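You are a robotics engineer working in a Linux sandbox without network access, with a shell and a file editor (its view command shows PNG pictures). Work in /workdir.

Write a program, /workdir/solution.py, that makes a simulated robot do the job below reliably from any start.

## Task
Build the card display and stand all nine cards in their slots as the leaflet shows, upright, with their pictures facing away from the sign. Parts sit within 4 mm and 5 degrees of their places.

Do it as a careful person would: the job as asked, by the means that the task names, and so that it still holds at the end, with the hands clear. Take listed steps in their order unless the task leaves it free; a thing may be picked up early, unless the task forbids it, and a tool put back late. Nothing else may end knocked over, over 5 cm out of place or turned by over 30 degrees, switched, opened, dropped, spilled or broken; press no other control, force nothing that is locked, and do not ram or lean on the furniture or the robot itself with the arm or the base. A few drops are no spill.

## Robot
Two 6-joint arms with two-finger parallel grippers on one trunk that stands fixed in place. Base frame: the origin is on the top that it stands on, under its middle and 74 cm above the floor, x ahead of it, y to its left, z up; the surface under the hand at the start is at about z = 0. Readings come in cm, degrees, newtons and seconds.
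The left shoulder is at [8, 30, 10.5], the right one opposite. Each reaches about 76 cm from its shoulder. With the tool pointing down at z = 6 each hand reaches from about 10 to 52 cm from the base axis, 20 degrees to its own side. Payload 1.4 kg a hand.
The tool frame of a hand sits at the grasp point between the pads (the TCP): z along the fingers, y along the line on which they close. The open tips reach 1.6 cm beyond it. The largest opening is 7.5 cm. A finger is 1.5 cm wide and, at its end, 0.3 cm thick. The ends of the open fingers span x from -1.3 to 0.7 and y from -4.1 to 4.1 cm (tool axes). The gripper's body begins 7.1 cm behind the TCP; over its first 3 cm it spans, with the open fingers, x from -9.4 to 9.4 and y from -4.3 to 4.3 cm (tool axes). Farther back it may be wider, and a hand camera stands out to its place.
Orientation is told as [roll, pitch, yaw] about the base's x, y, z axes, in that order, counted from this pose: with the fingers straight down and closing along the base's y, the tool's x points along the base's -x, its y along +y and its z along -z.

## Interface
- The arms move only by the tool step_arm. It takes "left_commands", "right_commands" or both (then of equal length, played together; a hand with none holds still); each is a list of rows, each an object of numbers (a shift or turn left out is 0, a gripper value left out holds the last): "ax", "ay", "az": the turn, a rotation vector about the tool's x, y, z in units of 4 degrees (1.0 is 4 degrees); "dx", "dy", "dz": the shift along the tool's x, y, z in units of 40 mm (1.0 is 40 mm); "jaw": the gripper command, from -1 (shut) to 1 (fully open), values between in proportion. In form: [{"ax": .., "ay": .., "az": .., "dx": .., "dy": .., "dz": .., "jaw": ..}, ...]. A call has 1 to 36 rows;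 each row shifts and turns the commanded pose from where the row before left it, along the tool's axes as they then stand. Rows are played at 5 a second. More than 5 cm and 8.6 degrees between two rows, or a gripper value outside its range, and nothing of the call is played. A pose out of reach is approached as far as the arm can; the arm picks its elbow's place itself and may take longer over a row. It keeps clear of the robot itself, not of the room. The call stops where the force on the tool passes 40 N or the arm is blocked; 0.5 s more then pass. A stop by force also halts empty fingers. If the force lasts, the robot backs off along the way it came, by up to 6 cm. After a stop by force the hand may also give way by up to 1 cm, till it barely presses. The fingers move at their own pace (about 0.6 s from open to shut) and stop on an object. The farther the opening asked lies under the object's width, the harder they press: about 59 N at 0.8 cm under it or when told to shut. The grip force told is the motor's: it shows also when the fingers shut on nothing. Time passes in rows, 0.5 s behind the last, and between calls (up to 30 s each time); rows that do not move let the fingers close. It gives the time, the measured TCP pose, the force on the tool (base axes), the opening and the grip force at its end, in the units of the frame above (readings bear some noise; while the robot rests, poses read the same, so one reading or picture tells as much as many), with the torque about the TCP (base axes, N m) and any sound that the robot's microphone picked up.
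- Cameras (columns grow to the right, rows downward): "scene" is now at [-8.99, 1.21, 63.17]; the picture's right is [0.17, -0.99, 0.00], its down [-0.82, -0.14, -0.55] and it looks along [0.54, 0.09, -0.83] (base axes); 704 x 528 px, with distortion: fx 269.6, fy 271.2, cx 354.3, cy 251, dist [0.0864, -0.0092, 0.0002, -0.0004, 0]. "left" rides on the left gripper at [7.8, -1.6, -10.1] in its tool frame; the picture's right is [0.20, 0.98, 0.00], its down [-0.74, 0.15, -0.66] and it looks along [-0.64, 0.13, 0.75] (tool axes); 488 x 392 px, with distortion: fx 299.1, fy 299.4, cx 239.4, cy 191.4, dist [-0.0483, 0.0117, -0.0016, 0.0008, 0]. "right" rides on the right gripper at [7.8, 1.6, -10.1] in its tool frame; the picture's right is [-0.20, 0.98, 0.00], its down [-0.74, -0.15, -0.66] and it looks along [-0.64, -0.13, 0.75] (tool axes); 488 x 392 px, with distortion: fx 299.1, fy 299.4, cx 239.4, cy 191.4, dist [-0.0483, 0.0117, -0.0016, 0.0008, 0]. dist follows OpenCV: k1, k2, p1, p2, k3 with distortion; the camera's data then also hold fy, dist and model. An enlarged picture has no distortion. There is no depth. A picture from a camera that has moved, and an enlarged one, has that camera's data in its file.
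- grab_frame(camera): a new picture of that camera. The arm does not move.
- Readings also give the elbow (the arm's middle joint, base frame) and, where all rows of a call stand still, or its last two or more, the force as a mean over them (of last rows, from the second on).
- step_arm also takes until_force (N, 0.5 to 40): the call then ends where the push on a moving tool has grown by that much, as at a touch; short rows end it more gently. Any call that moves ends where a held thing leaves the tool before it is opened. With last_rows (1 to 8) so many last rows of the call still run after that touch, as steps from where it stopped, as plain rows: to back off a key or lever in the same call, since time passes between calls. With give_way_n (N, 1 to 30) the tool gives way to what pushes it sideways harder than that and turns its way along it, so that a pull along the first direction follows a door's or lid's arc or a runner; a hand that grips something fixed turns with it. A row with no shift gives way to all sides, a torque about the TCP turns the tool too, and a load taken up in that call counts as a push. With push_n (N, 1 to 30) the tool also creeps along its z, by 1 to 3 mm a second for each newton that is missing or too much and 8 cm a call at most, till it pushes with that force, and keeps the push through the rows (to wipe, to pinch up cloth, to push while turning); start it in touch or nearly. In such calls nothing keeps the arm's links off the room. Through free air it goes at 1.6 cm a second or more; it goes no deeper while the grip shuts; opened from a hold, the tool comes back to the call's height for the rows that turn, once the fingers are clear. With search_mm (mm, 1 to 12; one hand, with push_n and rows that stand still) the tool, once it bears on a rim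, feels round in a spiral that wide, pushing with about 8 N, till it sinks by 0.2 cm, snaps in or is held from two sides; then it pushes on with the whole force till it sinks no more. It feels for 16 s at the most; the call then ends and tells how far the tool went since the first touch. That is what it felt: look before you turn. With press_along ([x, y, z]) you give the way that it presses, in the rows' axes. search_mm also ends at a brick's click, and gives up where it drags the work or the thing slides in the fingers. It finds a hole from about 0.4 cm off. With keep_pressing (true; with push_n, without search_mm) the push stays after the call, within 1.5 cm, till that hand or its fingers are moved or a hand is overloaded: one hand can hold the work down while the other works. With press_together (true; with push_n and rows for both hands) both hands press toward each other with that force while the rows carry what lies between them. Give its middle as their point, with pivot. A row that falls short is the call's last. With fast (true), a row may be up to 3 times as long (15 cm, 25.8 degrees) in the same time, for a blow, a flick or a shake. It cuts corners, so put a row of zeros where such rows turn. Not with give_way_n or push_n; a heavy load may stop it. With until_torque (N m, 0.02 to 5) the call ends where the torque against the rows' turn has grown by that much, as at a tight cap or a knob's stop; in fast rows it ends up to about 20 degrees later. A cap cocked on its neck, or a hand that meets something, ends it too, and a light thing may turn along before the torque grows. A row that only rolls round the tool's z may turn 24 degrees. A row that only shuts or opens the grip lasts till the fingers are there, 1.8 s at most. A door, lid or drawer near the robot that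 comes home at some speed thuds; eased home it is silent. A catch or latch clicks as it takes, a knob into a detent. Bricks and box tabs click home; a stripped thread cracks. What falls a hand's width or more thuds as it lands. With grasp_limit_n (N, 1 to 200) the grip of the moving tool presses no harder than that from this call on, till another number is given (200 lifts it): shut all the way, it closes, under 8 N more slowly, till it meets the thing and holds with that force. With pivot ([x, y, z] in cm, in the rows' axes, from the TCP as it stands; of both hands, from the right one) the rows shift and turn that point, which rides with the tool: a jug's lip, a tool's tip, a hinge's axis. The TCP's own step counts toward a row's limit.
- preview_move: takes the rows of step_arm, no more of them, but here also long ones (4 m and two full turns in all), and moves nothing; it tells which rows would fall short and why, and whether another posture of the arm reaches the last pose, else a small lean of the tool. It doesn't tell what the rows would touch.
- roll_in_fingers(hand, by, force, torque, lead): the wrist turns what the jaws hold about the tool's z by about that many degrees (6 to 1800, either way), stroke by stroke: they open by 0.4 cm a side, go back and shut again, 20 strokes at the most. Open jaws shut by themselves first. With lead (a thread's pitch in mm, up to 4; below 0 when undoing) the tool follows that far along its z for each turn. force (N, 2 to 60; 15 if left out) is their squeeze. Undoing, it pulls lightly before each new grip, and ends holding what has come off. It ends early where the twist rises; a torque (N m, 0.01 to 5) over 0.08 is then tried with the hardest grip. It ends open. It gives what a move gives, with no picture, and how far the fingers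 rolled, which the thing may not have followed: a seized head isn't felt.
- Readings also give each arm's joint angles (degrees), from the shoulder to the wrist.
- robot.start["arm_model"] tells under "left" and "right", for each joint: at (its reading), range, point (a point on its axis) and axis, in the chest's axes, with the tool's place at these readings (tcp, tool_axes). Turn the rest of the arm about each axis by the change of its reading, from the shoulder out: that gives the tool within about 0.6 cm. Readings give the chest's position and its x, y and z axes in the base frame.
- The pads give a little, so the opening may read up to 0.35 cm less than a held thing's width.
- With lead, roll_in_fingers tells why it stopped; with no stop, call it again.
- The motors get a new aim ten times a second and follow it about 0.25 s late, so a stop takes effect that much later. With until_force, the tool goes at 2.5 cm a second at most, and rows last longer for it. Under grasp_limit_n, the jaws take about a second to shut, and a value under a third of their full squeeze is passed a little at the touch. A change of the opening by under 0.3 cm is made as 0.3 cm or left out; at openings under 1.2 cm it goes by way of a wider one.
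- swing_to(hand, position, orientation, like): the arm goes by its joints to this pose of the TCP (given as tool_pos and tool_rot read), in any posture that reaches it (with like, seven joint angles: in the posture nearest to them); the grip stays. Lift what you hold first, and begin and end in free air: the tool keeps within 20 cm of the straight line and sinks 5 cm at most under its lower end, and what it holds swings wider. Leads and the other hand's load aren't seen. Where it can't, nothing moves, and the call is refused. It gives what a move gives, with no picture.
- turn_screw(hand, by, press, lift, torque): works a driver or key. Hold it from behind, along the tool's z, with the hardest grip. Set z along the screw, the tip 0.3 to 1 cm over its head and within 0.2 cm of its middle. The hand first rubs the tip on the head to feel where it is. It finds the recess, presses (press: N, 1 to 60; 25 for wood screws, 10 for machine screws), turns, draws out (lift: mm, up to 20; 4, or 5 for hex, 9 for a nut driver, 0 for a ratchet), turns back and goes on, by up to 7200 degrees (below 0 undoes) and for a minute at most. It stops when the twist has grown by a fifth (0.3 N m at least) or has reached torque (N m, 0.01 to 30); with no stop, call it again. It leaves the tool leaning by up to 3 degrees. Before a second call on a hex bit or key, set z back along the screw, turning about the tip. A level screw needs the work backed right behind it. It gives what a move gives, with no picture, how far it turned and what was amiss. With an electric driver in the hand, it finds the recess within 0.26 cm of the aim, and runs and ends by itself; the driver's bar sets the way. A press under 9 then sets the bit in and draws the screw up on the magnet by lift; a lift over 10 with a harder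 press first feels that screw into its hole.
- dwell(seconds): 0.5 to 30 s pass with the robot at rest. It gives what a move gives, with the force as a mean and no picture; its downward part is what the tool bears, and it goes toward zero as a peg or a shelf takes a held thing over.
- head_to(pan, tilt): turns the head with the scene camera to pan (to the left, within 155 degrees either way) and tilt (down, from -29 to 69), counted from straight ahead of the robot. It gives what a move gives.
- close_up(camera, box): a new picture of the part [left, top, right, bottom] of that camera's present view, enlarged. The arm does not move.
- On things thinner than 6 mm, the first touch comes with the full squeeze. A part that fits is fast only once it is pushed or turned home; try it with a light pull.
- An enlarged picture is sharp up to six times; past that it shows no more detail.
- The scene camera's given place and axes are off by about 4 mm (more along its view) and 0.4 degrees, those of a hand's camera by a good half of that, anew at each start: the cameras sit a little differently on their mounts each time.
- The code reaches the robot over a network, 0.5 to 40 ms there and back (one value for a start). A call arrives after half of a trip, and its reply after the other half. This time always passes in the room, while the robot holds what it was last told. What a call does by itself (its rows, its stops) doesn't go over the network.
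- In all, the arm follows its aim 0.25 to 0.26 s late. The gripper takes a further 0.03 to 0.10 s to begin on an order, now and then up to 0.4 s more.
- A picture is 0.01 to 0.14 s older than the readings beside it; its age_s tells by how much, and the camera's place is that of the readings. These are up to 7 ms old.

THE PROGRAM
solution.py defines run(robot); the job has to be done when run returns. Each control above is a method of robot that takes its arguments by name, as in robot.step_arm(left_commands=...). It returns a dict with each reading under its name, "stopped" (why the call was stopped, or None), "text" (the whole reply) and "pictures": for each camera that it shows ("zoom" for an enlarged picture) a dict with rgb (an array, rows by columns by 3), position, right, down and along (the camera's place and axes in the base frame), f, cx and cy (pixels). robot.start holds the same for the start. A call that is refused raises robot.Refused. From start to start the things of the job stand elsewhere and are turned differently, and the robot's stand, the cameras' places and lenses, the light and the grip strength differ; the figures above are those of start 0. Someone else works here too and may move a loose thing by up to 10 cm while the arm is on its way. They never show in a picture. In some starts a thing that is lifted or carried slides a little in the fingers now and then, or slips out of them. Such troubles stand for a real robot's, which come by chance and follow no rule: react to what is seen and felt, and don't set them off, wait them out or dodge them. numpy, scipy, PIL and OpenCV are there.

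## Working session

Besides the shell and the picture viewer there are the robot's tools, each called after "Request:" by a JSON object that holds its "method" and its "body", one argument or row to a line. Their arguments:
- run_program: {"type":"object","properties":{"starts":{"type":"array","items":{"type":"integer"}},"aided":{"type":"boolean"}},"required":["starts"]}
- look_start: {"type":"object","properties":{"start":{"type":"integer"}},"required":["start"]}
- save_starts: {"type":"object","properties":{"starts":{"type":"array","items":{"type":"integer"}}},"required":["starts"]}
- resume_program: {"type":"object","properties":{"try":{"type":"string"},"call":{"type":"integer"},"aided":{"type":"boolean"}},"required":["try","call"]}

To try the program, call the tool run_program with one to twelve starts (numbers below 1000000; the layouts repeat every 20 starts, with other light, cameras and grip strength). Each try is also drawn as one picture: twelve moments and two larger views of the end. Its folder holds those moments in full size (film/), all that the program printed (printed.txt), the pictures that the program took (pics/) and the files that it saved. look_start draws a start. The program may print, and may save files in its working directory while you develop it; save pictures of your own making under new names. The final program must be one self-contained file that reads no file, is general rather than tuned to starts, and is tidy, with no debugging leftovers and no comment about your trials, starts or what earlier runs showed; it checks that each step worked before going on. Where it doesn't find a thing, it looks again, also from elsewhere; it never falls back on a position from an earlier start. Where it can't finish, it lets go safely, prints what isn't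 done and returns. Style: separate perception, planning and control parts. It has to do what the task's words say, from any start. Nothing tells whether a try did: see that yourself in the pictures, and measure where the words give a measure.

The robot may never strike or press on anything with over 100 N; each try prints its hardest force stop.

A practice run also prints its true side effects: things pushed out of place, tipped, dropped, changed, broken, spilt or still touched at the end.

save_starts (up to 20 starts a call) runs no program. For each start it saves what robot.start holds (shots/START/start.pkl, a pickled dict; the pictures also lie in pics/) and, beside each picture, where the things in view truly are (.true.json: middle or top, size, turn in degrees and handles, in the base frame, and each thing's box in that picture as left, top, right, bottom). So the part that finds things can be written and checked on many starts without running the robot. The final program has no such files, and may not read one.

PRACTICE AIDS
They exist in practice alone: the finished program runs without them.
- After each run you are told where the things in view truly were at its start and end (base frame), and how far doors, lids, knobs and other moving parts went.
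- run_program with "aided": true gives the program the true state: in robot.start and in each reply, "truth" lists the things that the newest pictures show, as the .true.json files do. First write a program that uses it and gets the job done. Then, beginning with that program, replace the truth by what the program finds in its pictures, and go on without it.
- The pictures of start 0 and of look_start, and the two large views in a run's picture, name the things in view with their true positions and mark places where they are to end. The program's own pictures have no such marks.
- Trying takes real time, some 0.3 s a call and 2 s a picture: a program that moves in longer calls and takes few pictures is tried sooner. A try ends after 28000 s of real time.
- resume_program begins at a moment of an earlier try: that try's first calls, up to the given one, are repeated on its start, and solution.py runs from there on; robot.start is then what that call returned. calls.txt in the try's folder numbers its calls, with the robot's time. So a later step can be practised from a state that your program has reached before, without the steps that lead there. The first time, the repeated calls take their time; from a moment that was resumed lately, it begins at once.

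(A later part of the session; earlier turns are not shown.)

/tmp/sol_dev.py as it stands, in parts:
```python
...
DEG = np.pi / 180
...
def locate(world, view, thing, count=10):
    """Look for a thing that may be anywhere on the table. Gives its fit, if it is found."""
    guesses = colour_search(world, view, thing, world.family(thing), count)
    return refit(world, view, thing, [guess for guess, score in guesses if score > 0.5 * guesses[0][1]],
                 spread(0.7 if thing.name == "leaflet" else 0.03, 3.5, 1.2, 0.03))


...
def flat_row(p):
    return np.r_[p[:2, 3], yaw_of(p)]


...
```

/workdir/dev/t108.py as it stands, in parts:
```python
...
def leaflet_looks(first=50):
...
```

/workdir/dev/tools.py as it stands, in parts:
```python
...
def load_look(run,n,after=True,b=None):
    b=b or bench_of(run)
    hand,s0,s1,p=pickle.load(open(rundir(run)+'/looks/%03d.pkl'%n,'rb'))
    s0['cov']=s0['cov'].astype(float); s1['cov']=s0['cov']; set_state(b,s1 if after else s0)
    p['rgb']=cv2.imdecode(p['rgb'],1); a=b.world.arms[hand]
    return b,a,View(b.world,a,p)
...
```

```bash
cd /workdir; cat src/40_perception.py
```

```text
# ======================================================================================
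# Perception
# ======================================================================================

def spread(tilt, yaw, across, up):
    """Standard deviations of a pose: degrees about x and y, and z; cm along x and y, and z."""
    return np.array([tilt * DEG, tilt * DEG, yaw * DEG, across, across, up])


class Frame:
    """A pose relative to a parent, with six unknowns in the filter."""

    def __init__(self, world, name, parent, local, shape=None):
        self.name, self.parent, self.local, self.shape = name, parent, local, shape
        self.known = True
        self.depth = 0.0        # how deep a part stands in what holds it
        self.width = 0.0        # how thick it is where it was last gripped
        self.homes = []         # where it was taken or has to go: each a parent, a pose on that, and a depth
        self.unknowns = slice(6 * len(world.frames), 6 * len(world.frames) + 6)
        world.frames.append(self)

    def pose(self):
        return self.parent.pose() @ self.local if self.parent else self.local

    def twists(self):
        """The world twist that each unknown gives to this frame."""
        return adjoint(self.pose())

    def nudge(self, change):
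        self.local = self.local @ pose(change[3:], change[:3])

    def lineage(self):
        return [self] + (self.parent.lineage() if self.parent else [])


class Joints(Frame):
    """Six errors of an arm's joint readings. Several of these add up in one arm."""

    def __init__(self, world, name, parent, arm):
        super().__init__(world, name, parent, np.zeros(6))
        self.arm = arm

    def pose(self):
        return self.arm.true_tool(self.arm.joints)

    def twists(self):
        _, points, axes = self.arm.chain.links(self.arm.joints)
        return adjoint(self.arm.stand()) @ np.vstack([axes.T, np.cross(points, axes).T]) * DEG

    def nudge(self, change):
        self.local = self.local + change


class ArmModel:
    """Where an arm truly is, given its readings.

    These err by an angle in each joint and by a shift, such that they are about right at the start.
    The mount's position holds that shift, and its turn how far the arm leans on its foot.
    """

    def __init__(self, world, start, hand):
        self.world, self.hand, self.chain = world, hand, Chain(start, hand)
        self.read, self.opening = read_pose(start[hand + "_tool_pos"], start[hand + "_tool_rot"]), OPEN
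        self.given_camera = inverse(self.read) @ camera_pose(start["pictures"][hand])
        self.lens, self.balance = Lens(start["pictures"][hand]), np.ones(3)
        self.links = link_balls(np.sign(self.given_camera[1, 3]))
        self.mount = world.add(hand + " mount", None, pose(self.chain.foot), spread(0.6, 0.01, 3.0, 2.0))
        self.zeros = Joints(world, hand + " zeros", self.mount, self)
        self.tool = Joints(world, hand + " play", self.zeros, self)
        world.doubt(self.zeros, np.array([0.3, 0.5, 0.5, 3.5, 2.0, 3.0]))
        world.narrow(adjoint(inverse(self.read))[3:] @ world.twists(self.tool) / 0.2)
        world.doubt(self.tool, JOINT_PLAY)
        self.camera = world.add(hand + " camera", self.tool, self.given_camera, spread(0.2, 0.2, 0.17, 0.3))

    def posture(self, read):
        """The true joint angles at which the tool's pose reads so."""
        as_read = self.chain.solve(shifted(read, self.mount.local[:3, 3] - self.chain.foot))
        return as_read + self.zeros.local + self.tool.local

    def reading(self, joints):
        as_read = joints - self.zeros.local - self.tool.local
        return shifted(self.chain.tool(as_read), self.chain.foot - self.mount.local[:3, 3])

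    @property
    def joints(self):
        return self.posture(self.read)

    def stand(self):
        result = self.mount.local.copy()
        result[:3, 3] = self.chain.foot - result[:3, :3] @ self.chain.foot
        return result

    def true_tool(self, joints):
        return self.stand() @ self.chain.tool(joints)

    def solve(self, tool):
        return self.chain.solve(inverse(self.stand()) @ tool)

    def slack(self, joints):
        """Degrees left to the nearest limit. The joints have limits, and so have their readings."""
        both = np.stack([joints, self.chain.solve(self.reading(joints))])
        low, high = np.array([TRUE_LOW, self.chain.low]), np.array([TRUE_HIGH, self.chain.high])
        both = np.moveaxis(both, 0, -2)
        left = np.minimum(both - low, high - both)
        bends = both[..., 2] * DEG - self.chain.forearm_rise
        left[..., 2] = np.minimum(left[..., 2], 65 * (np.cos(LEAST_BENDS) - np.cos(bends)))
        return left.min((-2, -1))

    def held(self):
        return next((frame for frame in self.world.frames if frame.shape and frame.parent is self.tool), None)

    def load(self):
        """Points on what the arm carries, in its tool's frame."""
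        part = self.held()
        return transform(part.local, part.shape.skin) if part else None

    def moved_to(self, read):
        """The part of the error that changes with posture is forgotten as the arm moves on."""
        way = np.abs(self.posture(read) - self.joints).max()
        self.read = read
        if way > 0.15:
            keep = 0.97 * np.exp(-way / 30)
            self.tool.local = self.tool.local * keep
            self.world.fade(self.tool, keep, JOINT_PLAY)

    def balls(self, joints, opening):
        """Balls (x, y, z, radius) in the world that cover the arm; the fingers' come last."""
        frames = self.chain.links(joints)[0]
        parts = self.links + [finger_balls(opening)]
        centres = np.concatenate([transform(self.stand() @ frame, part[:, :3])
                                  for frame, part in zip(frames + frames[-1:], parts)], -2)
        return centres, np.concatenate(parts)[:, 3]

    def finger_planes(self):
        """The fingers and the plate behind them as convex solids in the tool frame."""
        solids = []
        for side in (-1, 1):
            corners = [(x, side * (self.opening / 2 + out), z) for z, *edges in FINGER_OUTLINE[::5]
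                       for x in edges for out in (0, finger_thickness(z))]
            solids.append(np.unique(ConvexHull(corners).equations.round(6), axis=0))
        plate = [(x, y, z) for x in (-9.6, 1.5) for y in (-7, 7) for z in (-10, -6.4)]
        return solids + [np.unique(ConvexHull(plate).equations.round(6), axis=0)]


# The arms turn only over the table in front, keep their elbows about over their feet, and are never quite stretched.
LEAST_BENDS = np.array([12.7, 16.5]) * DEG      # of the elbow, truly and as read; near there slack is a matter of reach
TRUE_LOW, TRUE_HIGH = np.array([-40, -32, 26.5, -89.5, 1, -119]), np.array([105, 118, 175, 89.5, 179, 119])
JOINT_PLAY = np.array([0.06, 0.08, 0.1, 0.12, 0.12, 0.15])
MOST_FRAMES = 32


class World:
    """All frames, and one covariance over their unknowns."""

    def __init__(self, start):
        self.frames = []
        self.covariance = np.zeros((6 * MOST_FRAMES, 6 * MOST_FRAMES))
        self.arms = {hand: ArmModel(self, start, hand) for hand in ("left", "right")}

    def add(self, name, parent, local, deviations, shape=None):
        frame = Frame(self, name, parent, local, shape)
        self.doubt(frame, deviations)
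        return frame

    def things(self):
        return [frame for frame in self.frames if frame.shape and all(member.known for member in frame.lineage())]

    def tools(self):
        return [arm.tool for arm in self.arms.values()]

    def roots(self):
        """The things that stand on the table or are held."""
        return [thing for thing in self.things() if not (thing.parent and thing.parent.shape)]

    def family(self, root):
        return [frame for frame in self.frames
                if frame.shape and (frame.known or frame is root) and root in frame.lineage()]

    def doubt(self, frame, deviations):
        """Forget what was learnt about a frame."""
        self.fade(frame, 0.0, deviations)

    def fade(self, frame, keep, deviations):
        self.covariance[frame.unknowns] *= keep
        self.covariance[:, frame.unknowns] *= keep
        self.loosen(frame, deviations * np.sqrt(1 - keep * keep))

    def loosen(self, frame, deviations, about=np.eye(4)):
        """Allow for a motion that was not seen, along and about the axes of a pose within the frame."""
        modes = adjoint(about) * deviations
        self.covariance[frame.unknowns, frame.unknowns] += modes @ modes.T

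    def narrow(self, rows):
        """Take it as known that these errors are about zero, to within one."""
        cross = self.covariance @ rows.T
        self.covariance -= cross @ np.linalg.solve(np.eye(len(rows)) + rows @ cross, cross.T)

    def attach(self, frame, parent, local, deviations):
        frame.parent, frame.local = parent, local
        self.doubt(frame, deviations)

    def detach(self, frame):
        """From now on a frame no longer moves with its parent."""
        change = np.eye(len(self.covariance))
        change[frame.unknowns] = adjoint(inverse(frame.pose())) @ self.twists(frame)
        frame.parent, frame.local, self.covariance = None, frame.pose(), change @ self.covariance @ change.T

    def relabel(self, frame, turn):
        """Give a symmetric thing's frame another of its equal poses."""
        frame.local, change = frame.local @ turn, adjoint(inverse(turn))
        self.covariance[frame.unknowns] = change @ self.covariance[frame.unknowns]
        self.covariance[:, frame.unknowns] = self.covariance[:, frame.unknowns] @ change.T

    def twists(self, frame):
        result = np.zeros((6, len(self.covariance)))
        for member in frame.lineage():
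            result[:, member.unknowns] = member.twists()
        return result

    def errors(self, frame, reference, where, tolerances):
        """Rows that turn the unknowns into a frame's error relative to another, at a pose and in tolerances."""
        return adjoint(inverse(where)) @ (self.twists(frame) - self.twists(reference)) / tolerances[:, None]

    def doubt_of(self, errors):
        """The standard deviation of these errors in the worst direction."""
        return np.sqrt(np.linalg.eigvalsh(errors @ self.covariance @ errors.T)[-1])

    def shaky(self, thing):
        """Whether it is so open how a thing leans in what holds it that it is best fitted by itself."""
        first = thing.unknowns.start
        return thing not in self.roots() and self.covariance[first, first] > (1.5 * DEG) ** 2

    def snapshot(self):
        return [frame.local for frame in self.frames], self.covariance.copy()

    def restore(self, snapshot, change=None):
        for frame, local in zip(self.frames, snapshot[0]):
            frame.local = local
            if change is not None:
                frame.nudge(change[frame.unknowns])
        self.covariance = snapshot[1].copy()

    def boxes(self, things):
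        """The things' boxes, as world poses and half sizes."""
        return (np.concatenate([thing.pose() @ thing.shape.boxes for thing in things] + [np.zeros((0, 4, 4))]),
                np.concatenate([thing.shape.halves for thing in things] + [np.zeros((0, 3))]))


def camera_pose(picture):
    result = from_axes(*(np.array(picture[key], float) for key in ("right", "down", "along", "position")))
    return pose(result[:3, 3], turn_of(result))


class Lens:
    def __init__(self, picture):
        self.focal = np.array([picture["f"], picture.get("fy", picture["f"])])
        self.centre = np.array([picture["cx"], picture["cy"]])
        self.distortion = np.array(picture.get("dist", np.zeros(5)))
        self.size = np.array(picture["rgb"].shape[1::-1])

    def project(self, points):
        """Pixels of points in the camera's frame; far outside for those behind it."""
        depth = points[..., 2:]
        flat = np.where(depth > 1, points[..., :2] / np.maximum(depth, 1), 9.0)
        k1, k2, p1, p2, _ = self.distortion
        x, y = flat[..., 0], flat[..., 1]
        r2 = np.minimum(x * x + y * y, 2.0)
        gain = 1 + r2 * (k1 + r2 * k2)
        bent = np.stack([x * gain + 2 * p1 * x * y + p2 * (r2 + 2 * x * x),
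                         y * gain + 2 * p2 * x * y + p1 * (r2 + 2 * y * y)], -1)
        return self.centre + self.focal * bent

    def inside(self, pixels, border=3):
        return np.all((pixels > border) & (pixels < self.size - 1 - border), -1)


def chroma(rgb):
    """Colour apart from brightness."""
    rgb = np.asarray(rgb, np.float32) + 8
    total = rgb.sum(-1)
    return np.stack([(rgb[..., 0] - rgb[..., 1]) / total, (rgb[..., 1] - rgb[..., 2]) / total], -1)


def likeness(rgb, paints):
    """From 0 to 1: how much these colours look like the paints with these numbers."""
    wanted = np.array(list(COLOURS.values()), np.float32)[paints]
    reference = chroma(wanted)
    tolerance = 0.035 + 0.22 * np.linalg.norm(reference, axis=-1)
    off = np.linalg.norm(chroma(rgb) - reference, axis=-1) / tolerance
    brighter = np.log((rgb.sum(-1) + 24) / (wanted.sum(-1) + 24))
    return np.exp(-0.5 * (off ** 2 + (np.maximum(np.abs(brighter + 0.1) - 0.5, 0) / 0.25) ** 2))


SHARPEST, MOST_ZOOM = 0.033, 6.0       # the shapes are not exact enough for fewer cm to a pixel


class Sight(Lens):
    """What a hand camera would show of these points, enlarged as far as they allow."""

    def __init__(self, arm, points=None):
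        lens, self.camera, self.box = arm.lens, arm.camera, None
        self.focal, self.centre, self.distortion, self.size = lens.focal, lens.centre, lens.distortion, lens.size
        if points is None:
            return
        seen = transform(inverse(arm.camera.pose()), points)
        pixels = np.clip(lens.project(seen), 0, lens.size - 1)
        zoom = min((lens.size / (np.ptp(pixels, axis=0) * 1.15 + 16)).min(), MOST_ZOOM,
                   seen[:, 2].mean() / lens.focal[0] / SHARPEST)
        if zoom > 1.2:
            half = lens.size / zoom / 2
            middle = np.clip((pixels.min(0) + pixels.max(0)) / 2, half, lens.size - half)
            self.box = [int(edge) for edge in np.r_[middle - half, middle + half]]
            self.focal, self.centre = lens.focal * zoom, (lens.centre - self.box[:2]) * zoom


class View(Lens):
    """One picture of a hand camera."""

    def __init__(self, world, arm, picture):
        super().__init__(picture)
        self.camera = arm.camera
        self.rgb = cv2.GaussianBlur(picture["rgb"].astype(np.float32), (0, 0), 0.7) * np.float32(arm.balance)
        pixels = np.stack(np.meshgrid(*(np.arange(4, size + 8, 8) for size in self.size), indexing="ij"), -1)
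        rays = np.c_[(pixels.reshape(-1, 2) - self.centre) / self.focal, np.ones(pixels.size // 2)]
        self.rays, self.cells = rays, pixels.shape[:2]
        self.blocked = hidden_by_arms(world, self.camera, transform(self.camera.pose(), 40 * rays)).reshape(self.cells)

    def covered_by(self, world, things):
< truncated lines 331-533 >
... tolerances):
    """Robust least squares on the nearest edges. Gives the step and the information gained."""
    offsets, strength = samples.candidates(2 + 2 * tolerances[0])
    rows, step = np.arange(len(rates)), np.zeros(rates.shape[1])
    trust = samples.trust()
    for tolerance in np.repeat(tolerances, 2):
        misses = offsets - (rates @ step)[:, None]
        merit = strength / (1 + (misses / tolerance) ** 2) ** 2
        nearest = merit.argmax(1)
        weight = trust * merit[rows, nearest]
        apart = rates - weight @ rates / (weight.sum() + 1 / EDGE_BIAS ** 2)
        information = apart.T @ (rates * weight[:, None])
        step += np.linalg.solve(information + np.eye(len(step)),
                                apart.T @ (weight * misses[rows, nearest]) - state - step)
    return step, information


class Fit:
    """How well each thing's edges were found in a view."""

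    def __init__(self, samples, surprise):
        offsets, strength = samples.candidates(2.0)
        found = np.minimum((strength * (np.abs(offsets) < 1.0)).max(1, initial=0) / 0.5, 1)
        sure = samples.weight * (samples.weight > 0.4)
        self.total, self.overall = sure.sum(), (sure * found).sum() / max(sure.sum(), 1e-6)
        self.merit = self.total * (self.overall - 0.45)
        self.good = self.total >= 12 and self.overall > 0.55 and surprise < 6
        ways = unit(samples.per_twist[:, 3:])
        shares = np.linalg.solve(ways.T * sure @ ways + 3 * np.eye(3), ways.T * (sure * found) @ ways + 2.1 * np.eye(3))
        self.weakest = np.linalg.eigvals(shares).real.min()      # the least share found of the edges across one way
        self.matches = {}
        for number, thing in enumerate(samples.things):
            weights = sure * ((samples.owner == number) | (thing.parent not in samples.things))
            if weights.sum() >= 12:
                self.matches[thing] = self.good * (weights @ found) / weights.sum()


def fit_view(world, view, things, seed=0):
    """Correct the world by the edges of these things in a view; leave it alone if they aren't found."""
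    random, before = np.random.default_rng(seed), world.snapshot()
    samples = Samples(world, view, things, 5.0)
    if len(samples.rows) < 12:
        return Fit(samples, 0.0)
    values, vectors = np.linalg.eigh(world.covariance)
    root = vectors * np.sqrt(np.maximum(values, 0))
    _, sizes, modes = np.linalg.svd(samples.rates(world) @ root / np.sqrt(len(samples.rows)), full_matrices=False)
    modes = root @ modes[:max(1, np.sum(sizes > 0.01))].T
    state, reach = np.zeros(modes.shape[1]), min(3.5 * np.linalg.norm(sizes), 45.0)
    while reach > 2.5:
        state += search_modes(samples, samples.rates(world) @ modes, state, reach + 2, random)
        world.restore(before, modes @ state)
        samples, reach = Samples(world, view, things, 5.0), reach / 3 if reach > 14 else 0
        if len(samples.rows) < 12:
            world.restore(before)
            return Fit(samples, 0.0)
    for tolerances in ((2.5, 1.6), (1.2, 0.8)):
        step, information = refine_modes(samples, samples.rates(world) @ modes, state, tolerances)
        state += step
        world.restore(before, modes @ state)
        samples.place()
    fit = Fit(samples, np.sqrt(max(state @ state - len(state), 0)))
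    if fit.good:
        world.covariance -= modes @ (np.eye(len(state)) - np.linalg.inv(np.eye(len(state)) + information)) @ modes.T
    else:
        world.restore(before)
    return fit


SEARCH_X, SEARCH_Y = np.arange(-10.0, 105.0), np.arange(-80.0, 60.0)


def colour_search(world, view, root, things, count):
    """Where on the table the colours in a view suggest these things, kept as they are about their root."""
    to_camera, to_root = inverse(view.camera.pose()), inverse(root.pose())
    spots = np.vstack([np.c_[transform(to_root @ thing.pose(), thing.shape.spots[:, :3]), thing.shape.spots[:, 3:]]
                       for thing in things])
    spots[:, 2] = np.round(spots[:, 2])
    cells = np.stack(np.meshgrid(SEARCH_X, SEARCH_Y, indexing="ij"), -1).reshape(-1, 2)
    others = [thing for thing in world.things() if thing not in things]
    covered = {paint: view.covered_by(world, [thing for thing in others
                                              if likeness(np.array(COLOURS[thing.shape.paint]), int(paint)) > 0.03])
               for paint in np.unique(spots[:, 3])}
    maps = {}
    for height, paint in np.unique(spots[:, 2:4], axis=0):
        pixels = view.project(transform(to_camera, np.c_[cells, np.full(len(cells), height)]))
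        shown = view.shows(pixels, covered[paint])
        match = np.zeros(len(cells), np.float32)
        match[shown] = likeness(view.colours(pixels[None, shown])[0], int(paint)) - 0.3
        match = cv2.dilate(match.reshape(len(SEARCH_X), -1), np.ones((2, 2))) if height > 5 else match
        maps[height, paint] = np.pad(match.reshape(len(SEARCH_X), -1), 40)
    yaws = np.arange(0, 360, 5) * DEG
    scores = np.zeros((len(yaws), len(SEARCH_X), len(SEARCH_Y)), np.float32)
    for score, yaw in zip(scores, yaws):
        steps = np.rint(transform(pose(turn=yaw * Z), spots[:, :3])[:, :2]).astype(int) + 40
        for (i, j), (height, paint, weight) in zip(steps, spots[:, 2:]):
            score += weight * maps[height, paint][i:i + len(SEARCH_X), j:j + len(SEARCH_Y)]
    scores = ndimage.gaussian_filter(scores, 0.6, mode="wrap") / (0.7 * np.maximum(spots[:, 4], 0).sum())
    peaks = np.argwhere((scores == ndimage.maximum_filter(scores, (7, 5, 5), mode="wrap")) & (scores > 0.12))
    peaks = peaks[np.argsort(-scores[tuple(peaks.T)])[:count]]
    return [(pose((SEARCH_X[i], SEARCH_Y[j], root.pose()[2, 3]), yaws[k] * Z), scores[k, i, j]) for k, i, j in peaks]


CELL, DIRECTIONS = 0.3, 12        # of the maps in which outlines are sought
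NEARBY, LONGEST = 60, 50          # in cells: how far a thing is sought from a point, and half its greatest length


def edge_maps(world, view, thing, centre, height):
    """A view laid out flat at this height round a point: for each direction, how strong the edges across it are."""
    offsets = np.arange(-NEARBY - LONGEST, NEARBY + LONGEST + 1) * CELL
    points = np.stack(np.broadcast_arrays(centre[0] + offsets[:, None], centre[1] + offsets, height), -1)
    pixels = view.project(transform(inverse(view.camera.pose()), points))
    flat = np.sqrt(view.colours(pixels) + 10)
    slopes = np.stack(np.gradient(flat, axis=(0, 1)), -1)
    angles = np.arange(DIRECTIONS) * np.pi / DIRECTIONS
    across = np.linalg.norm(slopes @ np.array([np.cos(angles), np.sin(angles)]), axis=2)
    strength = np.tanh(np.maximum(across - 1.5 * np.roll(across, DIRECTIONS // 2, -1), 0) / 1.2)
    strength = ndimage.maximum_filter(strength, (2, 2, 1))
    strength = ndimage.gaussian_filter(strength, (0.7, 0.7, 0)) - ndimage.uniform_filter(strength, (9, 9, 1))
    others = [other for other in world.things() if other is not thing and other.shape.weight]
    shown = ndimage.binary_erosion(view.shows(pixels, view.covered_by(world, others)), iterations=2)
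    return np.moveaxis(strength * shown[..., None], -1, 0).astype(np.float32)


def outline_search(world, view, thing, rests, centre, count):
    """Where near a point the edges in a view suggest a loose part, lying in one of these ways but turned any way."""
    maps, found, size = {}, [], 2 * NEARBY + 1
    yaws = np.arange(0, 360, 3) * DEG
    for rest in rests:
        edges = outline_edges(thing.shape, transform(inverse(rest), 99 * Z[None] + 0.1)[0])
        faces = edges[:, 6:12].reshape(-1, 2, 3) @ rest[2, :3]
        on_top = (faces.max(1) > 0.5) | (edges[:, 13] < 0)
        spots = []
        for a, b in zip(transform(rest, edges[on_top, :3]), transform(rest, edges[on_top, 3:6])):
            if abs(b[2] - a[2]) < 0.4:
                steps = line(a, b, 2 * int(np.linalg.norm(b - a) / 1.5) + 3)[1::2]
                across = np.arctan2(b[1] - a[1], b[0] - a[0]) + np.pi / 2
                spots += [(x, y, np.round(2 * z) / 2, across) for x, y, z in steps]
        spots = np.array(spots)
        for height in set(spots[:, 2]) - set(maps):
            maps[height] = edge_maps(world, view, thing, centre, height)
        scores = np.zeros((len(yaws), size, size), np.float32)
        for score, yaw in zip(scores, yaws):
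            cells = np.rint(transform(pose(turn=yaw * Z), spots[:, :3])[:, :2] / CELL).astype(int) + LONGEST
            directions = np.rint((spots[:, 3] + yaw) / np.pi * DIRECTIONS).astype(int) % DIRECTIONS
            for (i, j), height, direction in zip(cells, spots[:, 2], directions):
                score += maps[height][direction, i:i + size, j:j + size]
        peaks = scores == ndimage.maximum_filter(scores, 7, mode="wrap")
        for k, i, j in np.argwhere(peaks & (scores > 0.6 * scores.max())):
            place = np.r_[centre[:2] + (np.array([i, j]) - NEARBY) * CELL, 0]
            found.append((scores[k, i, j] / len(spots), pose(place, yaws[k] * Z) @ rest))
    return sorted(found, key=lambda each: -each[0])[:count]


def best_fit(world, view, thing, guesses, deviations, least=0.6, as_seen=False):
    """Try a thing at each of these local poses, and keep the one that fits the view best, if any does.

    The deviations go by the world's axes for a thing on the table, by the tool's for a held one, else by its own.
    Guesses that come from the view itself are as far off as the camera is.
    """
    before, things = world.snapshot(), world.family(thing)
    best, best_state, best_merit = None, before, 0.0
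    for guess in guesses:
        thing.local = guess
        level = inverse(guess) @ pose(transform(guess, thing.shape.middle[None])[0])
        axes = level if not thing.parent else np.eye(4) if thing.parent.shape else inverse(guess)
        world.loosen(thing, deviations, axes)
        if as_seen:
            middle, camera = guess @ level, view.camera.pose()
            sight = unit((middle - camera)[:3, 3])
            across = unit(np.cross(sight, camera[:3, 0]))
            ray = from_axes(across, np.cross(sight, across), sight, middle[:3, 3])
            world.loosen(thing, spread(0, 30, 30, 0), level)
            world.narrow(world.errors(thing, view.camera, ray, deviations)[2:5])
        fit = fit_view(world, view, things)
        if fit.good and fit.total > 30 and fit.overall > least and fit.merit > best_merit:
            best, best_state, best_merit = fit, world.snapshot(), fit.merit
        world.restore(before)
    world.restore(best_state)
    return best


def track(world, view, root, things, deviations):
    """Fit things where they are thought to be and, if that leaves edges unexplained, as if they had been nudged."""
    before = world.snapshot()
    fit = fit_view(world, view, things)
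    if fit.total < (30 if root.parent else 60) or (fit.good and fit.weakest > 0.45):
        return fit
    after = world.snapshot()
    world.restore(before)
    moved = best_fit(world, view, root, [root.local], deviations, 0.65 if root.parent else 0.7)
    if moved and not (fit.good and (moved.merit < fit.merit + 4 or moved.weakest < fit.weakest + 0.15)):
        say('  tracked',root.name,'%.2f %.2f -> %.2f %.2f'%(fit.overall,fit.weakest,moved.overall,moved.weakest),(inverse(before[0][world.frames.index(root)])@root.local)[:3,3])  # dbg
        return moved
    world.restore(after)
    return fit


def paint_evidence(world, view, part, paints):
    """How much each of these paints suits the spots of a part that a view shows."""
    camera, points = view.camera.pose(), transform(part.pose(), part.shape.spots[:, :3])
    poses, halves = world.boxes([thing for thing in world.things() if thing is not part])
    pixels = view.project(transform(inverse(camera), points))
    shown = view.shows(pixels) & ~hidden_by_boxes(camera[:3, 3], points, poses, halves + 0.2).any(1)
    colours = view.colours(pixels[None, shown])[0]
    return np.array([np.log(likeness(colours, PAINTS.index(paint)) + 0.02).sum() for paint in paints])


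def twin_merits(world, view, part):
    """How well a view shows a part each way round. A hole counts for it even if only half of its rim shows."""
    before, merits = world.snapshot(), []
    for twin in part.shape.twins:
        world.relabel(part, twin)
        fit = fit_view(world, view, [part])
        merits.append(fit.total * (fit.overall - 0.25))
        world.restore(before)
    return np.array(merits)


def floor_under(world, part, where):
    """The height of the table, tray or base that most of a part at this pose lies over."""
    poses, halves = world.boxes([thing for thing in world.things() if thing is not part])
    tops = poses[:, 2, 3] + np.sum(np.abs(poses[:, 2, :3]) * halves, 1)
    points = transform(where, part.shape.skin)
    over = hidden_by_boxes(99999 * Z, points * (1, 1, 0), poses[tops < 2.7], halves[tops < 2.7])
    return np.percentile((over * tops[tops < 2.7]).max(1, initial=0), 60)


def locate_part(world, view, part, near):
    """Look round a point for a part that has been moved aside or has fallen. Gives its fit, if it is found."""
    last, shape, guesses = part.pose(), part.shape, []
    for _, guess in outline_search(world, view, part, shifted(shape.rests, 0.5 * Z), near, 14):
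        to_eye = (view.camera.pose() - guess)[:3, 3]
        if abs(guess[2, 0]) > 0.5 or guess[:3, 0] @ last[:3, 0] > 0:      # a sign rolls; it does not turn end for end
            guesses.append(shifted(guess, (floor_under(world, part, guess) - 0.5) * to_eye / to_eye[2]))
    homes = [(parent.pose() @ local if parent else local, depth) for parent, local, depth in part.homes]
    guesses = [home for home, _ in homes] + [guess @ twin for guess in guesses[:6] for twin in shape.twins]
    fit = refit(world, view, part, guesses, spread(2.0, 2.5, 0.6, 0.3))
    if fit:
        part.depth = max([depth for home, depth in homes if np.abs(part.pose() - home).max() < 0.7], default=0.0)
    return fit


def locate(world, view, thing, count=10):
    """Look for a thing that may be anywhere on the table. Gives its fit, if it is found."""
    guesses = colour_search(world, view, thing, world.family(thing), count)
    return refit(world, view, thing, [guess for guess, score in guesses if score > 0.5 * guesses[0][1]],
                 spread(0.7 if thing.name == "leaflet" else 0.03, 3.5, 1.2, 0.03))


def refit(world, view, thing, guesses, deviations):
    """Put a thing at the best of these poses in the world, if a view shows enough of it there."""
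    before, parent, known = world.snapshot(), thing.parent, thing.known
    thing.known = True
    world.attach(thing, None, thing.pose(), np.zeros(6))
    fit = best_fit(world, view, thing, guesses, deviations, 0.72 if thing.shape.weight else 0.6, as_seen=True)
    if fit and fit.total > 45 and fit.merit > thing.shape.least_merit:
        return fit
    thing.parent, thing.known = parent, known
    world.restore(before)
    return None
```

```bash
cd /workdir/dev; cat > t109.py <<'EOF'
from t108 import *
import collections
R=collections.defaultdict(list)
for run,n,v0 in leaflet_looks():
    b,arm,v=load_look(run,n,True); f=locate(b.world,v,b.leaflet)
    s=int(run.split('start')[1])%20
    if f: R[s].append((f.overall,f.merit,flat_row(b.leaflet.local)/[1,1,DEG],run))
    else: print('none',run)
errs=[]
for k in sorted(R):
    best=max(R[k],key=lambda r:r[0])[2]; a=np.radians(best[2]); out=[]
    for o,m,v,run in R[k]:
        d=v[:2]-best[:2]; e=(d@[np.cos(a),np.sin(a)],d@[-np.sin(a),np.cos(a)]); errs.append(np.hypot(*e))
        out.append('%.2f/%d:(%.1f,%.1f,%.1f)'%(o,m,*e,v[2]-best[2]))
    print(k,best,' '.join(out))
print(np.sort(errs)[::-1][:12])
EOF
time python3 t109.py
```

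```text
0 [ 47.54 -45.97 129.23] 0.90/79:(0.0,0.0,0.0) 0.84/50:(1.4,0.3,-2.5) 0.81/50:(-0.1,-0.1,0.0)
1 [ 54.98 -47.46 128.38] 0.94/93:(0.0,0.0,0.0) 0.86/30:(-1.4,0.2,0.0) 0.72/45:(-0.3,0.1,-0.3)
2 [ 40.35 -38.83 142.67] 0.93/56:(0.0,0.0,0.0) 0.93/79:(-1.3,0.3,2.4) 0.73/20:(-1.0,0.5,2.7)
3 [ 49.55 -46.32 143.22] 0.77/51:(0.0,0.0,0.0) 0.65/32:(0.2,-0.0,0.4)
4 [ 51.95 -50.94 140.13] 0.76/46:(0.0,0.0,0.0)
5 [ 44.2  -43.7  141.31] 0.79/50:(-1.2,0.2,0.1) 0.93/85:(0.0,0.0,0.0)
6 [ 54.44 -49.74 141.53] 0.69/39:(0.7,-0.1,-0.5) 0.83/51:(0.0,0.0,0.0)
7 [ 49.72 -42.13 132.44] 0.74/44:(0.4,-0.1,0.3) 0.76/41:(0.0,0.0,0.0)
8 [ 49.79 -44.65 125.17] 0.93/61:(-0.1,-0.3,-0.1) 0.95/53:(0.0,0.0,0.0)
9 [ 47.6 -45.7 135.5] 0.83/35:(0.0,0.0,0.0)
10 [ 49.9  -49.34 125.39] 0.91/72:(0.0,0.0,0.0)
11 [ 48.22 -52.01 125.27] 0.70/47:(0.0,0.0,0.0)
12 [ 53.07 -48.68 121.83] 0.91/59:(-0.0,0.3,-0.2) 0.87/75:(-0.0,0.1,-0.0) 0.93/77:(0.0,0.0,0.0)
13 [ 53.67 -47.38 132.05] 0.89/85:(0.0,0.0,0.0) 0.83/40:(-1.4,-0.3,0.6)
14 [ 55.72 -50.73 138.79] 0.76/45:(0.0,0.0,0.0) 0.68/40:(1.3,-0.4,-0.2)
15 [ 51.59 -47.02 136.67] 0.73/35:(0.0,0.0,0.0) 0.72/34:(0.1,-0.1,-0.2)
16 [ 53.76 -43.78 136.41] 0.79/54:(0.0,0.0,0.0) 0.66/36:(-0.8,0.1,0.5) 0.74/34:(-0.4,0.2,0.3)
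17 [ 53.34 -46.56 135.39] 0.87/69:(0.0,0.0,0.0) 0.65/30:(-0.2,0.2,-0.3) 0.70/33:(-0.3,0.3,-0.4)
18 [ 52.13 -51.46 129.82] 1.00/74:(0.0,0.0,0.0) 0.80/36:(-1.6,0.4,0.7) 0.65/35:(-1.0,0.2,0.4)
19 [ 50.11 -49.91 119.84] 0.89/62:(-0.2,0.1,-0.1) 0.94/68:(0.0,0.0,0.0) 0.76/47:(-1.4,0.2,-0.2)
[1.61 1.46 1.44 1.43 1.42 1.37 1.34 1.27 1.09 1.05 0.84 0.73]
real	0m22.804s
user	0m38.702s
sys	0m0.352s
```

```bash
cd /workdir/dev; python3 t108.py; sed -n 328,535p ../src/40_perception.py
```

```text
050_start61 050_start72 050_start78 050_start79 050_start80 050_start82 051_start102 051_start105 051_start108 051_start110 060_start113 060_start119 061_start132         self.blocked = hidden_by_arms(world, self.camera, transform(self.camera.pose(), 40 * rays)).reshape(self.cells)

    def covered_by(self, world, things):
        camera, (poses, halves) = self.camera.pose(), world.boxes(things)
        far = transform(camera, 200 * self.rays)
        return hidden_by_boxes(camera[:3, 3], far, poses, halves + 0.3).any(1).reshape(self.cells)

    def shows(self, pixels, covered=False):
        cells = (np.clip(pixels, 0, self.size - 1) / 8).astype(int)
        return self.inside(pixels) & ~(self.blocked | covered)[cells[..., 0], cells[..., 1]]

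    def colours(self, pixels):
        if not pixels.size:
            return np.zeros(pixels.shape[:-1] + (3,), np.float32)
        pixels = np.clip(pixels, -9, 2000).astype(np.float32)
        return cv2.remap(self.rgb, pixels[..., 0], pixels[..., 1], cv2.INTER_LINEAR, borderMode=cv2.BORDER_REPLICATE)


def hidden_by_boxes(eye, points, poses, halves):
    """For each point and box: does the box lie between the eye and the point?"""
    to_box = inverse(poses)
    origin, way = transform(to_box, eye[None]), (points - eye) @ np.swapaxes(to_box[:, :3, :3], 1, 2)
    way = np.where(np.abs(way) < 1e-9, 1e-9, way)
    a, b = (-halves[:, None] - origin) / way, (halves[:, None] - origin) / way
    near, far = np.minimum(a, b).max(-1), np.maximum(a, b).min(-1)
    return ((near < far) & (near < 1) & (far > 0)).T


def hidden_by_planes(eye, points, planes, margin):
    height, rate = planes[:, :3] @ eye + planes[:, 3] - margin, (points - eye) @ planes[:, :3].T
    crossing = -height / np.where(np.abs(rate) < 1e-9, 1e-9, rate)
    near, far = np.where(rate < 0, crossing, 0).max(1), np.where(rate >= 0, crossing, 1).min(1)
    return near < np.minimum(far, 1)


def hidden_by_balls(eye, points, centres, radii):
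    way = points - eye
    length = np.linalg.norm(way, axis=1, keepdims=True)
    along = np.clip(way / length @ (centres - eye).T, 0, length)
    across = np.sum((centres - eye) ** 2, 1) - 2 * along * (way / length @ (centres - eye).T) + along ** 2
    return (across < radii ** 2).any(1)


def hidden_by_arms(world, camera, points):
    eye, hidden = camera.pose()[:3, 3], np.zeros(len(points), bool)
    for arm in world.arms.values():
        to_tool = inverse(arm.tool.pose())
        for planes in arm.finger_planes()[:3 if camera is arm.camera else 2]:
            hidden |= hidden_by_planes(transform(to_tool, eye[None])[0], transform(to_tool, points), planes, 0.2)
        centres, radii = arm.balls(arm.joints, arm.opening)
        count = 6 + 8 + 4 if camera is arm.camera else sum(map(len, arm.links))
        hidden |= hidden_by_balls(eye, points, centres[:count], radii[:count] + 0.2)
    return hidden


def outline_edges(shape, eye):
    """The edges of a shape, and the outlines of its round pieces as seen from the eye."""
    edges = [shape.edges]
    for x, y, bottom, top, radius, top_radius in shape.tubes:
        towards = (eye - (x, y, 0)) * (1, 1, 0)
        share = min(radius / np.linalg.norm(towards), 0.9)
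        for side in (-1, 1):
            out = share * unit(towards) + side * np.sqrt(1 - share ** 2) * np.cross(Z, unit(towards))
            a, b = (x, y, bottom) + radius * out, (x, y, top) + top_radius * out
            edges.append(np.r_[a, b, unit(out + 0.05 * unit(towards)), unit(out - 0.05 * unit(towards)),
                               PAINTS.index(shape.paint), -1, 1][None])
    return np.vstack(edges)


PIXEL_ERROR, SHAPE_ERROR = 0.35, 0.03


class Samples:
    """Points on the edges that a view should show, each with a direction across its edge.

    That direction points into the part along an outline, and to the brighter face along a
    crease or the rim of a hole (signed). Pixels, rates and weights are filled in by place().
    """

    def __init__(self, world, view, things, spacing):
        self.view, self.things = view, things
        camera = view.camera.pose()
        rows = [self.on_thing(thing, camera, spacing) for thing in things]
        self.owner = np.repeat(np.arange(len(things)), [len(row) for row in rows])
        self.rows = np.vstack(rows)
        self.place()
        keep = view.inside(self.pixels) & ~hidden_by_arms(world, view.camera, self.points)
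        blockers = world.things()
        poses, halves = world.boxes(blockers)
        box_owner = np.repeat(np.arange(len(blockers)), [len(b.shape.boxes) for b in blockers])
        owner = np.array([blockers.index(thing) for thing in things])[self.owner[keep]]
        own = owner[:, None] == box_owner
        nearer = self.points[keep] + 0.3 * unit(camera[:3, 3] - self.points[keep])
        keep[keep] = ~((hidden_by_boxes(camera[:3, 3], self.lifted[keep], poses, halves) & own)
                       | (hidden_by_boxes(camera[:3, 3], nearer, poses, halves + 0.06) & ~own)).any(1)
        self.rows, self.owner = self.rows[keep], self.owner[keep]
        self.paint, self.signed, self.weight = self.rows[:, 12].astype(int), self.rows[:, 13] > 0, self.rows[:, 14]
        self.place()

    def on_thing(self, thing, camera, spacing):
        to_camera = inverse(camera) @ thing.pose()
        eye = inverse(to_camera)[:3, 3]
        edges = outline_edges(thing.shape, eye)
        edges = edges[edges[:, 14] > 0]
        depth = np.maximum(transform(to_camera, (edges[:, :3] + edges[:, 3:6]) / 2)[:, 2], 6)
        sight = unit(eye - (edges[:, :3] + edges[:, 3:6]) / 2)
        pixels = np.linalg.norm(np.cross(edges[:, 3:6] - edges[:, :3], sight), axis=1) * self.view.focal[0] / depth
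        counts = np.where(pixels > 3, np.ceil(pixels / np.maximum(spacing, np.sqrt(pixels) / 2)), 0).astype(int)
        share = np.concatenate([(np.arange(count) + 0.5) / count for count in counts] + [[]])
        edges, numbers = np.repeat(edges, counts, 0), np.repeat(np.arange(len(edges)), counts)
        a, b, face, other, paint, hole, weight = np.split(edges, [3, 6, 9, 12, 13, 14], 1)
        points = a + share[:, None] * (b - a)
        sight = unit(eye - points)
        facing, other_facing = (np.sum(sight * f, 1, keepdims=True) for f in (face, other))
        crease = (np.minimum(facing, other_facing) > 0.05) & (hole == 0)
        up = thing.pose()[2, :3]
        brighter = (face - other) @ up[:, None]
        signed = (crease & (np.abs(brighter) > 0.6)) | (hole == 1)
        shaded = np.where((brighter > 0) | (hole > 0), other, face)
        inward = np.where(crease | (hole > 0), -shaded, -unit(face + other))
        weight = weight * np.where(crease & ~signed, 0.3, 1.0)
        seen = np.where(hole > 0, facing > 0.15, np.maximum(facing, other_facing) > 0)[:, 0]
        lift = np.where(hole > 0, 0.02 * face, np.where(hole < 0, 0.14, 0.02) * (face + other))
        return np.c_[points, unit(b - a), inward, lift, paint, signed, weight, numbers][seen]

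    def place(self):
        """Where the samples fall in the picture, and how the unknowns shift them across their edges."""
        poses = np.array([thing.pose() for thing in self.things])[self.owner]
        self.points, along, inward, lift = (np.einsum("nij,nj->ni", poses[:, :3, :3], self.rows[:, k:k + 3])
                                            for k in (0, 3, 6, 9))
        self.points += poses[:, :3, 3]
        self.lifted = self.points + lift
        to_camera = inverse(self.view.camera.pose())
        self.pixels = self.view.project(transform(to_camera, self.points))
        slopes = np.stack([self.view.project(transform(to_camera, self.points + 0.01 * axis)) - self.pixels
                           for axis in (X, Y, Z)], -1) / 0.01
        self.along = unit(np.einsum("nij,nj->ni", slopes, along))
        across = self.along[:, ::-1] * (1, -1)
        self.across = across * np.where(np.einsum("ni,nij,nj->n", across, slopes, inward) < 0, -1, 1)[:, None]
        gradient = np.einsum("ni,nij->nj", self.across, slopes)
        # Close by, single pixels are finer than the shapes are exact.
        strides = np.maximum(1, SHARPEST * np.linalg.norm(gradient, axis=1, keepdims=True))
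        self.across, gradient = self.across * strides, gradient / strides
        self.per_twist = np.c_[np.cross(self.points, gradient), gradient]

    def trust(self):
        """The inverse of each sample's variance. Samples on one edge share that edge's error."""
        _, edge, counts = np.unique(1000 * self.owner + self.rows[:, 15], return_inverse=True, return_counts=True)
        shared = counts[edge] / 2 * SHAPE_ERROR ** 2 * np.sum(self.per_twist[:, 3:] ** 2, 1)
        return self.weight / (PIXEL_ERROR ** 2 * max(1.0, self.weight.sum() / 70) + shared)

    def rates(self, world):
        camera = world.twists(self.view.camera)
        result = np.zeros((len(self.rows), camera.shape[1]))
        for number, thing in enumerate(self.things):
            result[self.owner == number] = self.per_twist[self.owner == number] @ (world.twists(thing) - camera)
        return result

    def profiles(self, reach, step):
        """Offsets across the edges, the contrast there, and how much it looks like the edge sought."""
        extra = round(2 / step)
        offsets = np.arange(-round(reach / step) - extra, round(reach / step) + extra + 1) * step
        track = self.pixels[:, None] + offsets[:, None] * self.across[:, None]
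        colours = sum(self.view.colours(track + k * self.along[:, None]) for k in (-1.2, 0, 1.2)) / 3
        half = extra // 2
        inner, outer = colours[:, extra + half:-extra + half], colours[:, extra - half:-extra - half]
        change = inner - outer
        contrast = np.where(self.signed[:, None], change.mean(-1), np.sqrt((change ** 2).mean(-1)))
        level = np.sqrt((inner + outer).mean(-1) / 2 + 20)
        match = likeness(colours[:, 2 * extra:], self.paint[:, None])
        strength = np.tanh(np.maximum(contrast, 0) / (1.3 * level)) * (0.3 + 0.7 * match)
        return offsets[extra:-extra], contrast, strength * self.view.inside(track[:, extra:-extra], 1)

    def candidates(self, reach):
        """For each sample the edges nearby, to a fraction of a pixel, and their strengths."""
        offsets, contrast, strength = self.profiles(reach, 0.5)
        before, here, after = contrast[:, :-2], contrast[:, 1:-1], contrast[:, 2:]
        peak = (here > before) & (here >= after)
        fraction = 0.5 * (before - after) / np.minimum(before - 2 * here + after, -1e-6)
        return offsets[1:-1] + 0.5 * np.where(peak, fraction, 0), np.where(peak, strength[:, 1:-1], 0)


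def search_modes(samples, rates, state, reach, random):
    """Try many states, in ever closer rounds, for the one that lays the samples on edges."""
    offsets, _, strength = samples.profiles(reach, 1.0)
    chosen = random.permutation(len(rates))[:260]
    rates, strength, weight = rates[chosen], strength[chosen], samples.weight[chosen]
    rows, best = np.arange(len(chosen)), np.zeros((1, rates.shape[1]))
    for width, blur in ((0.45, 0.16), (0.25, 0.1), (0.12, 0.06), (0.06, 0.03), (0.03, 0.0), (0.015, 0.0)):
        blur = max(1.0, blur * reach)
        cone = -0.5 * np.abs(np.arange(-int(2 * blur), int(2 * blur) + 1)) / blur
        field = np.maximum(ndimage.grey_dilation(strength, structure=0.7 * cone[None]), 0) - 0.5 * strength.mean()
        scatter = np.linalg.inv(np.eye(rates.shape[1]) / 2 + rates.T @ rates / len(rates) / (width * reach) ** 2)
        tries = np.repeat(best, 2400 // len(best), 0)
        steps = random.standard_normal(tries.shape) * random.uniform(0.15, 0.8, (len(tries), 1))
        tries = np.vstack([best, tries + steps @ np.linalg.cholesky(scatter).T])
        columns = np.clip(np.rint(tries @ rates.T - offsets[0]), 0, len(offsets) - 1).astype(int)
        score = field[rows, columns] @ weight / weight.sum() - 0.004 * np.sum((tries + state) ** 2, 1)
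        best = tries[np.argsort(-score)[:12]]
    return best[0]


EDGE_BIAS = 0.3        # light and blur make things look this many pixels fatter or thinner


def refine_modes(samples, rates, state, tolerances):
    """Robust least squares on the nearest edges. Gives the step and the information gained."""
    offsets, strength = samples.candidates(2 + 2 * tolerances[0])
```

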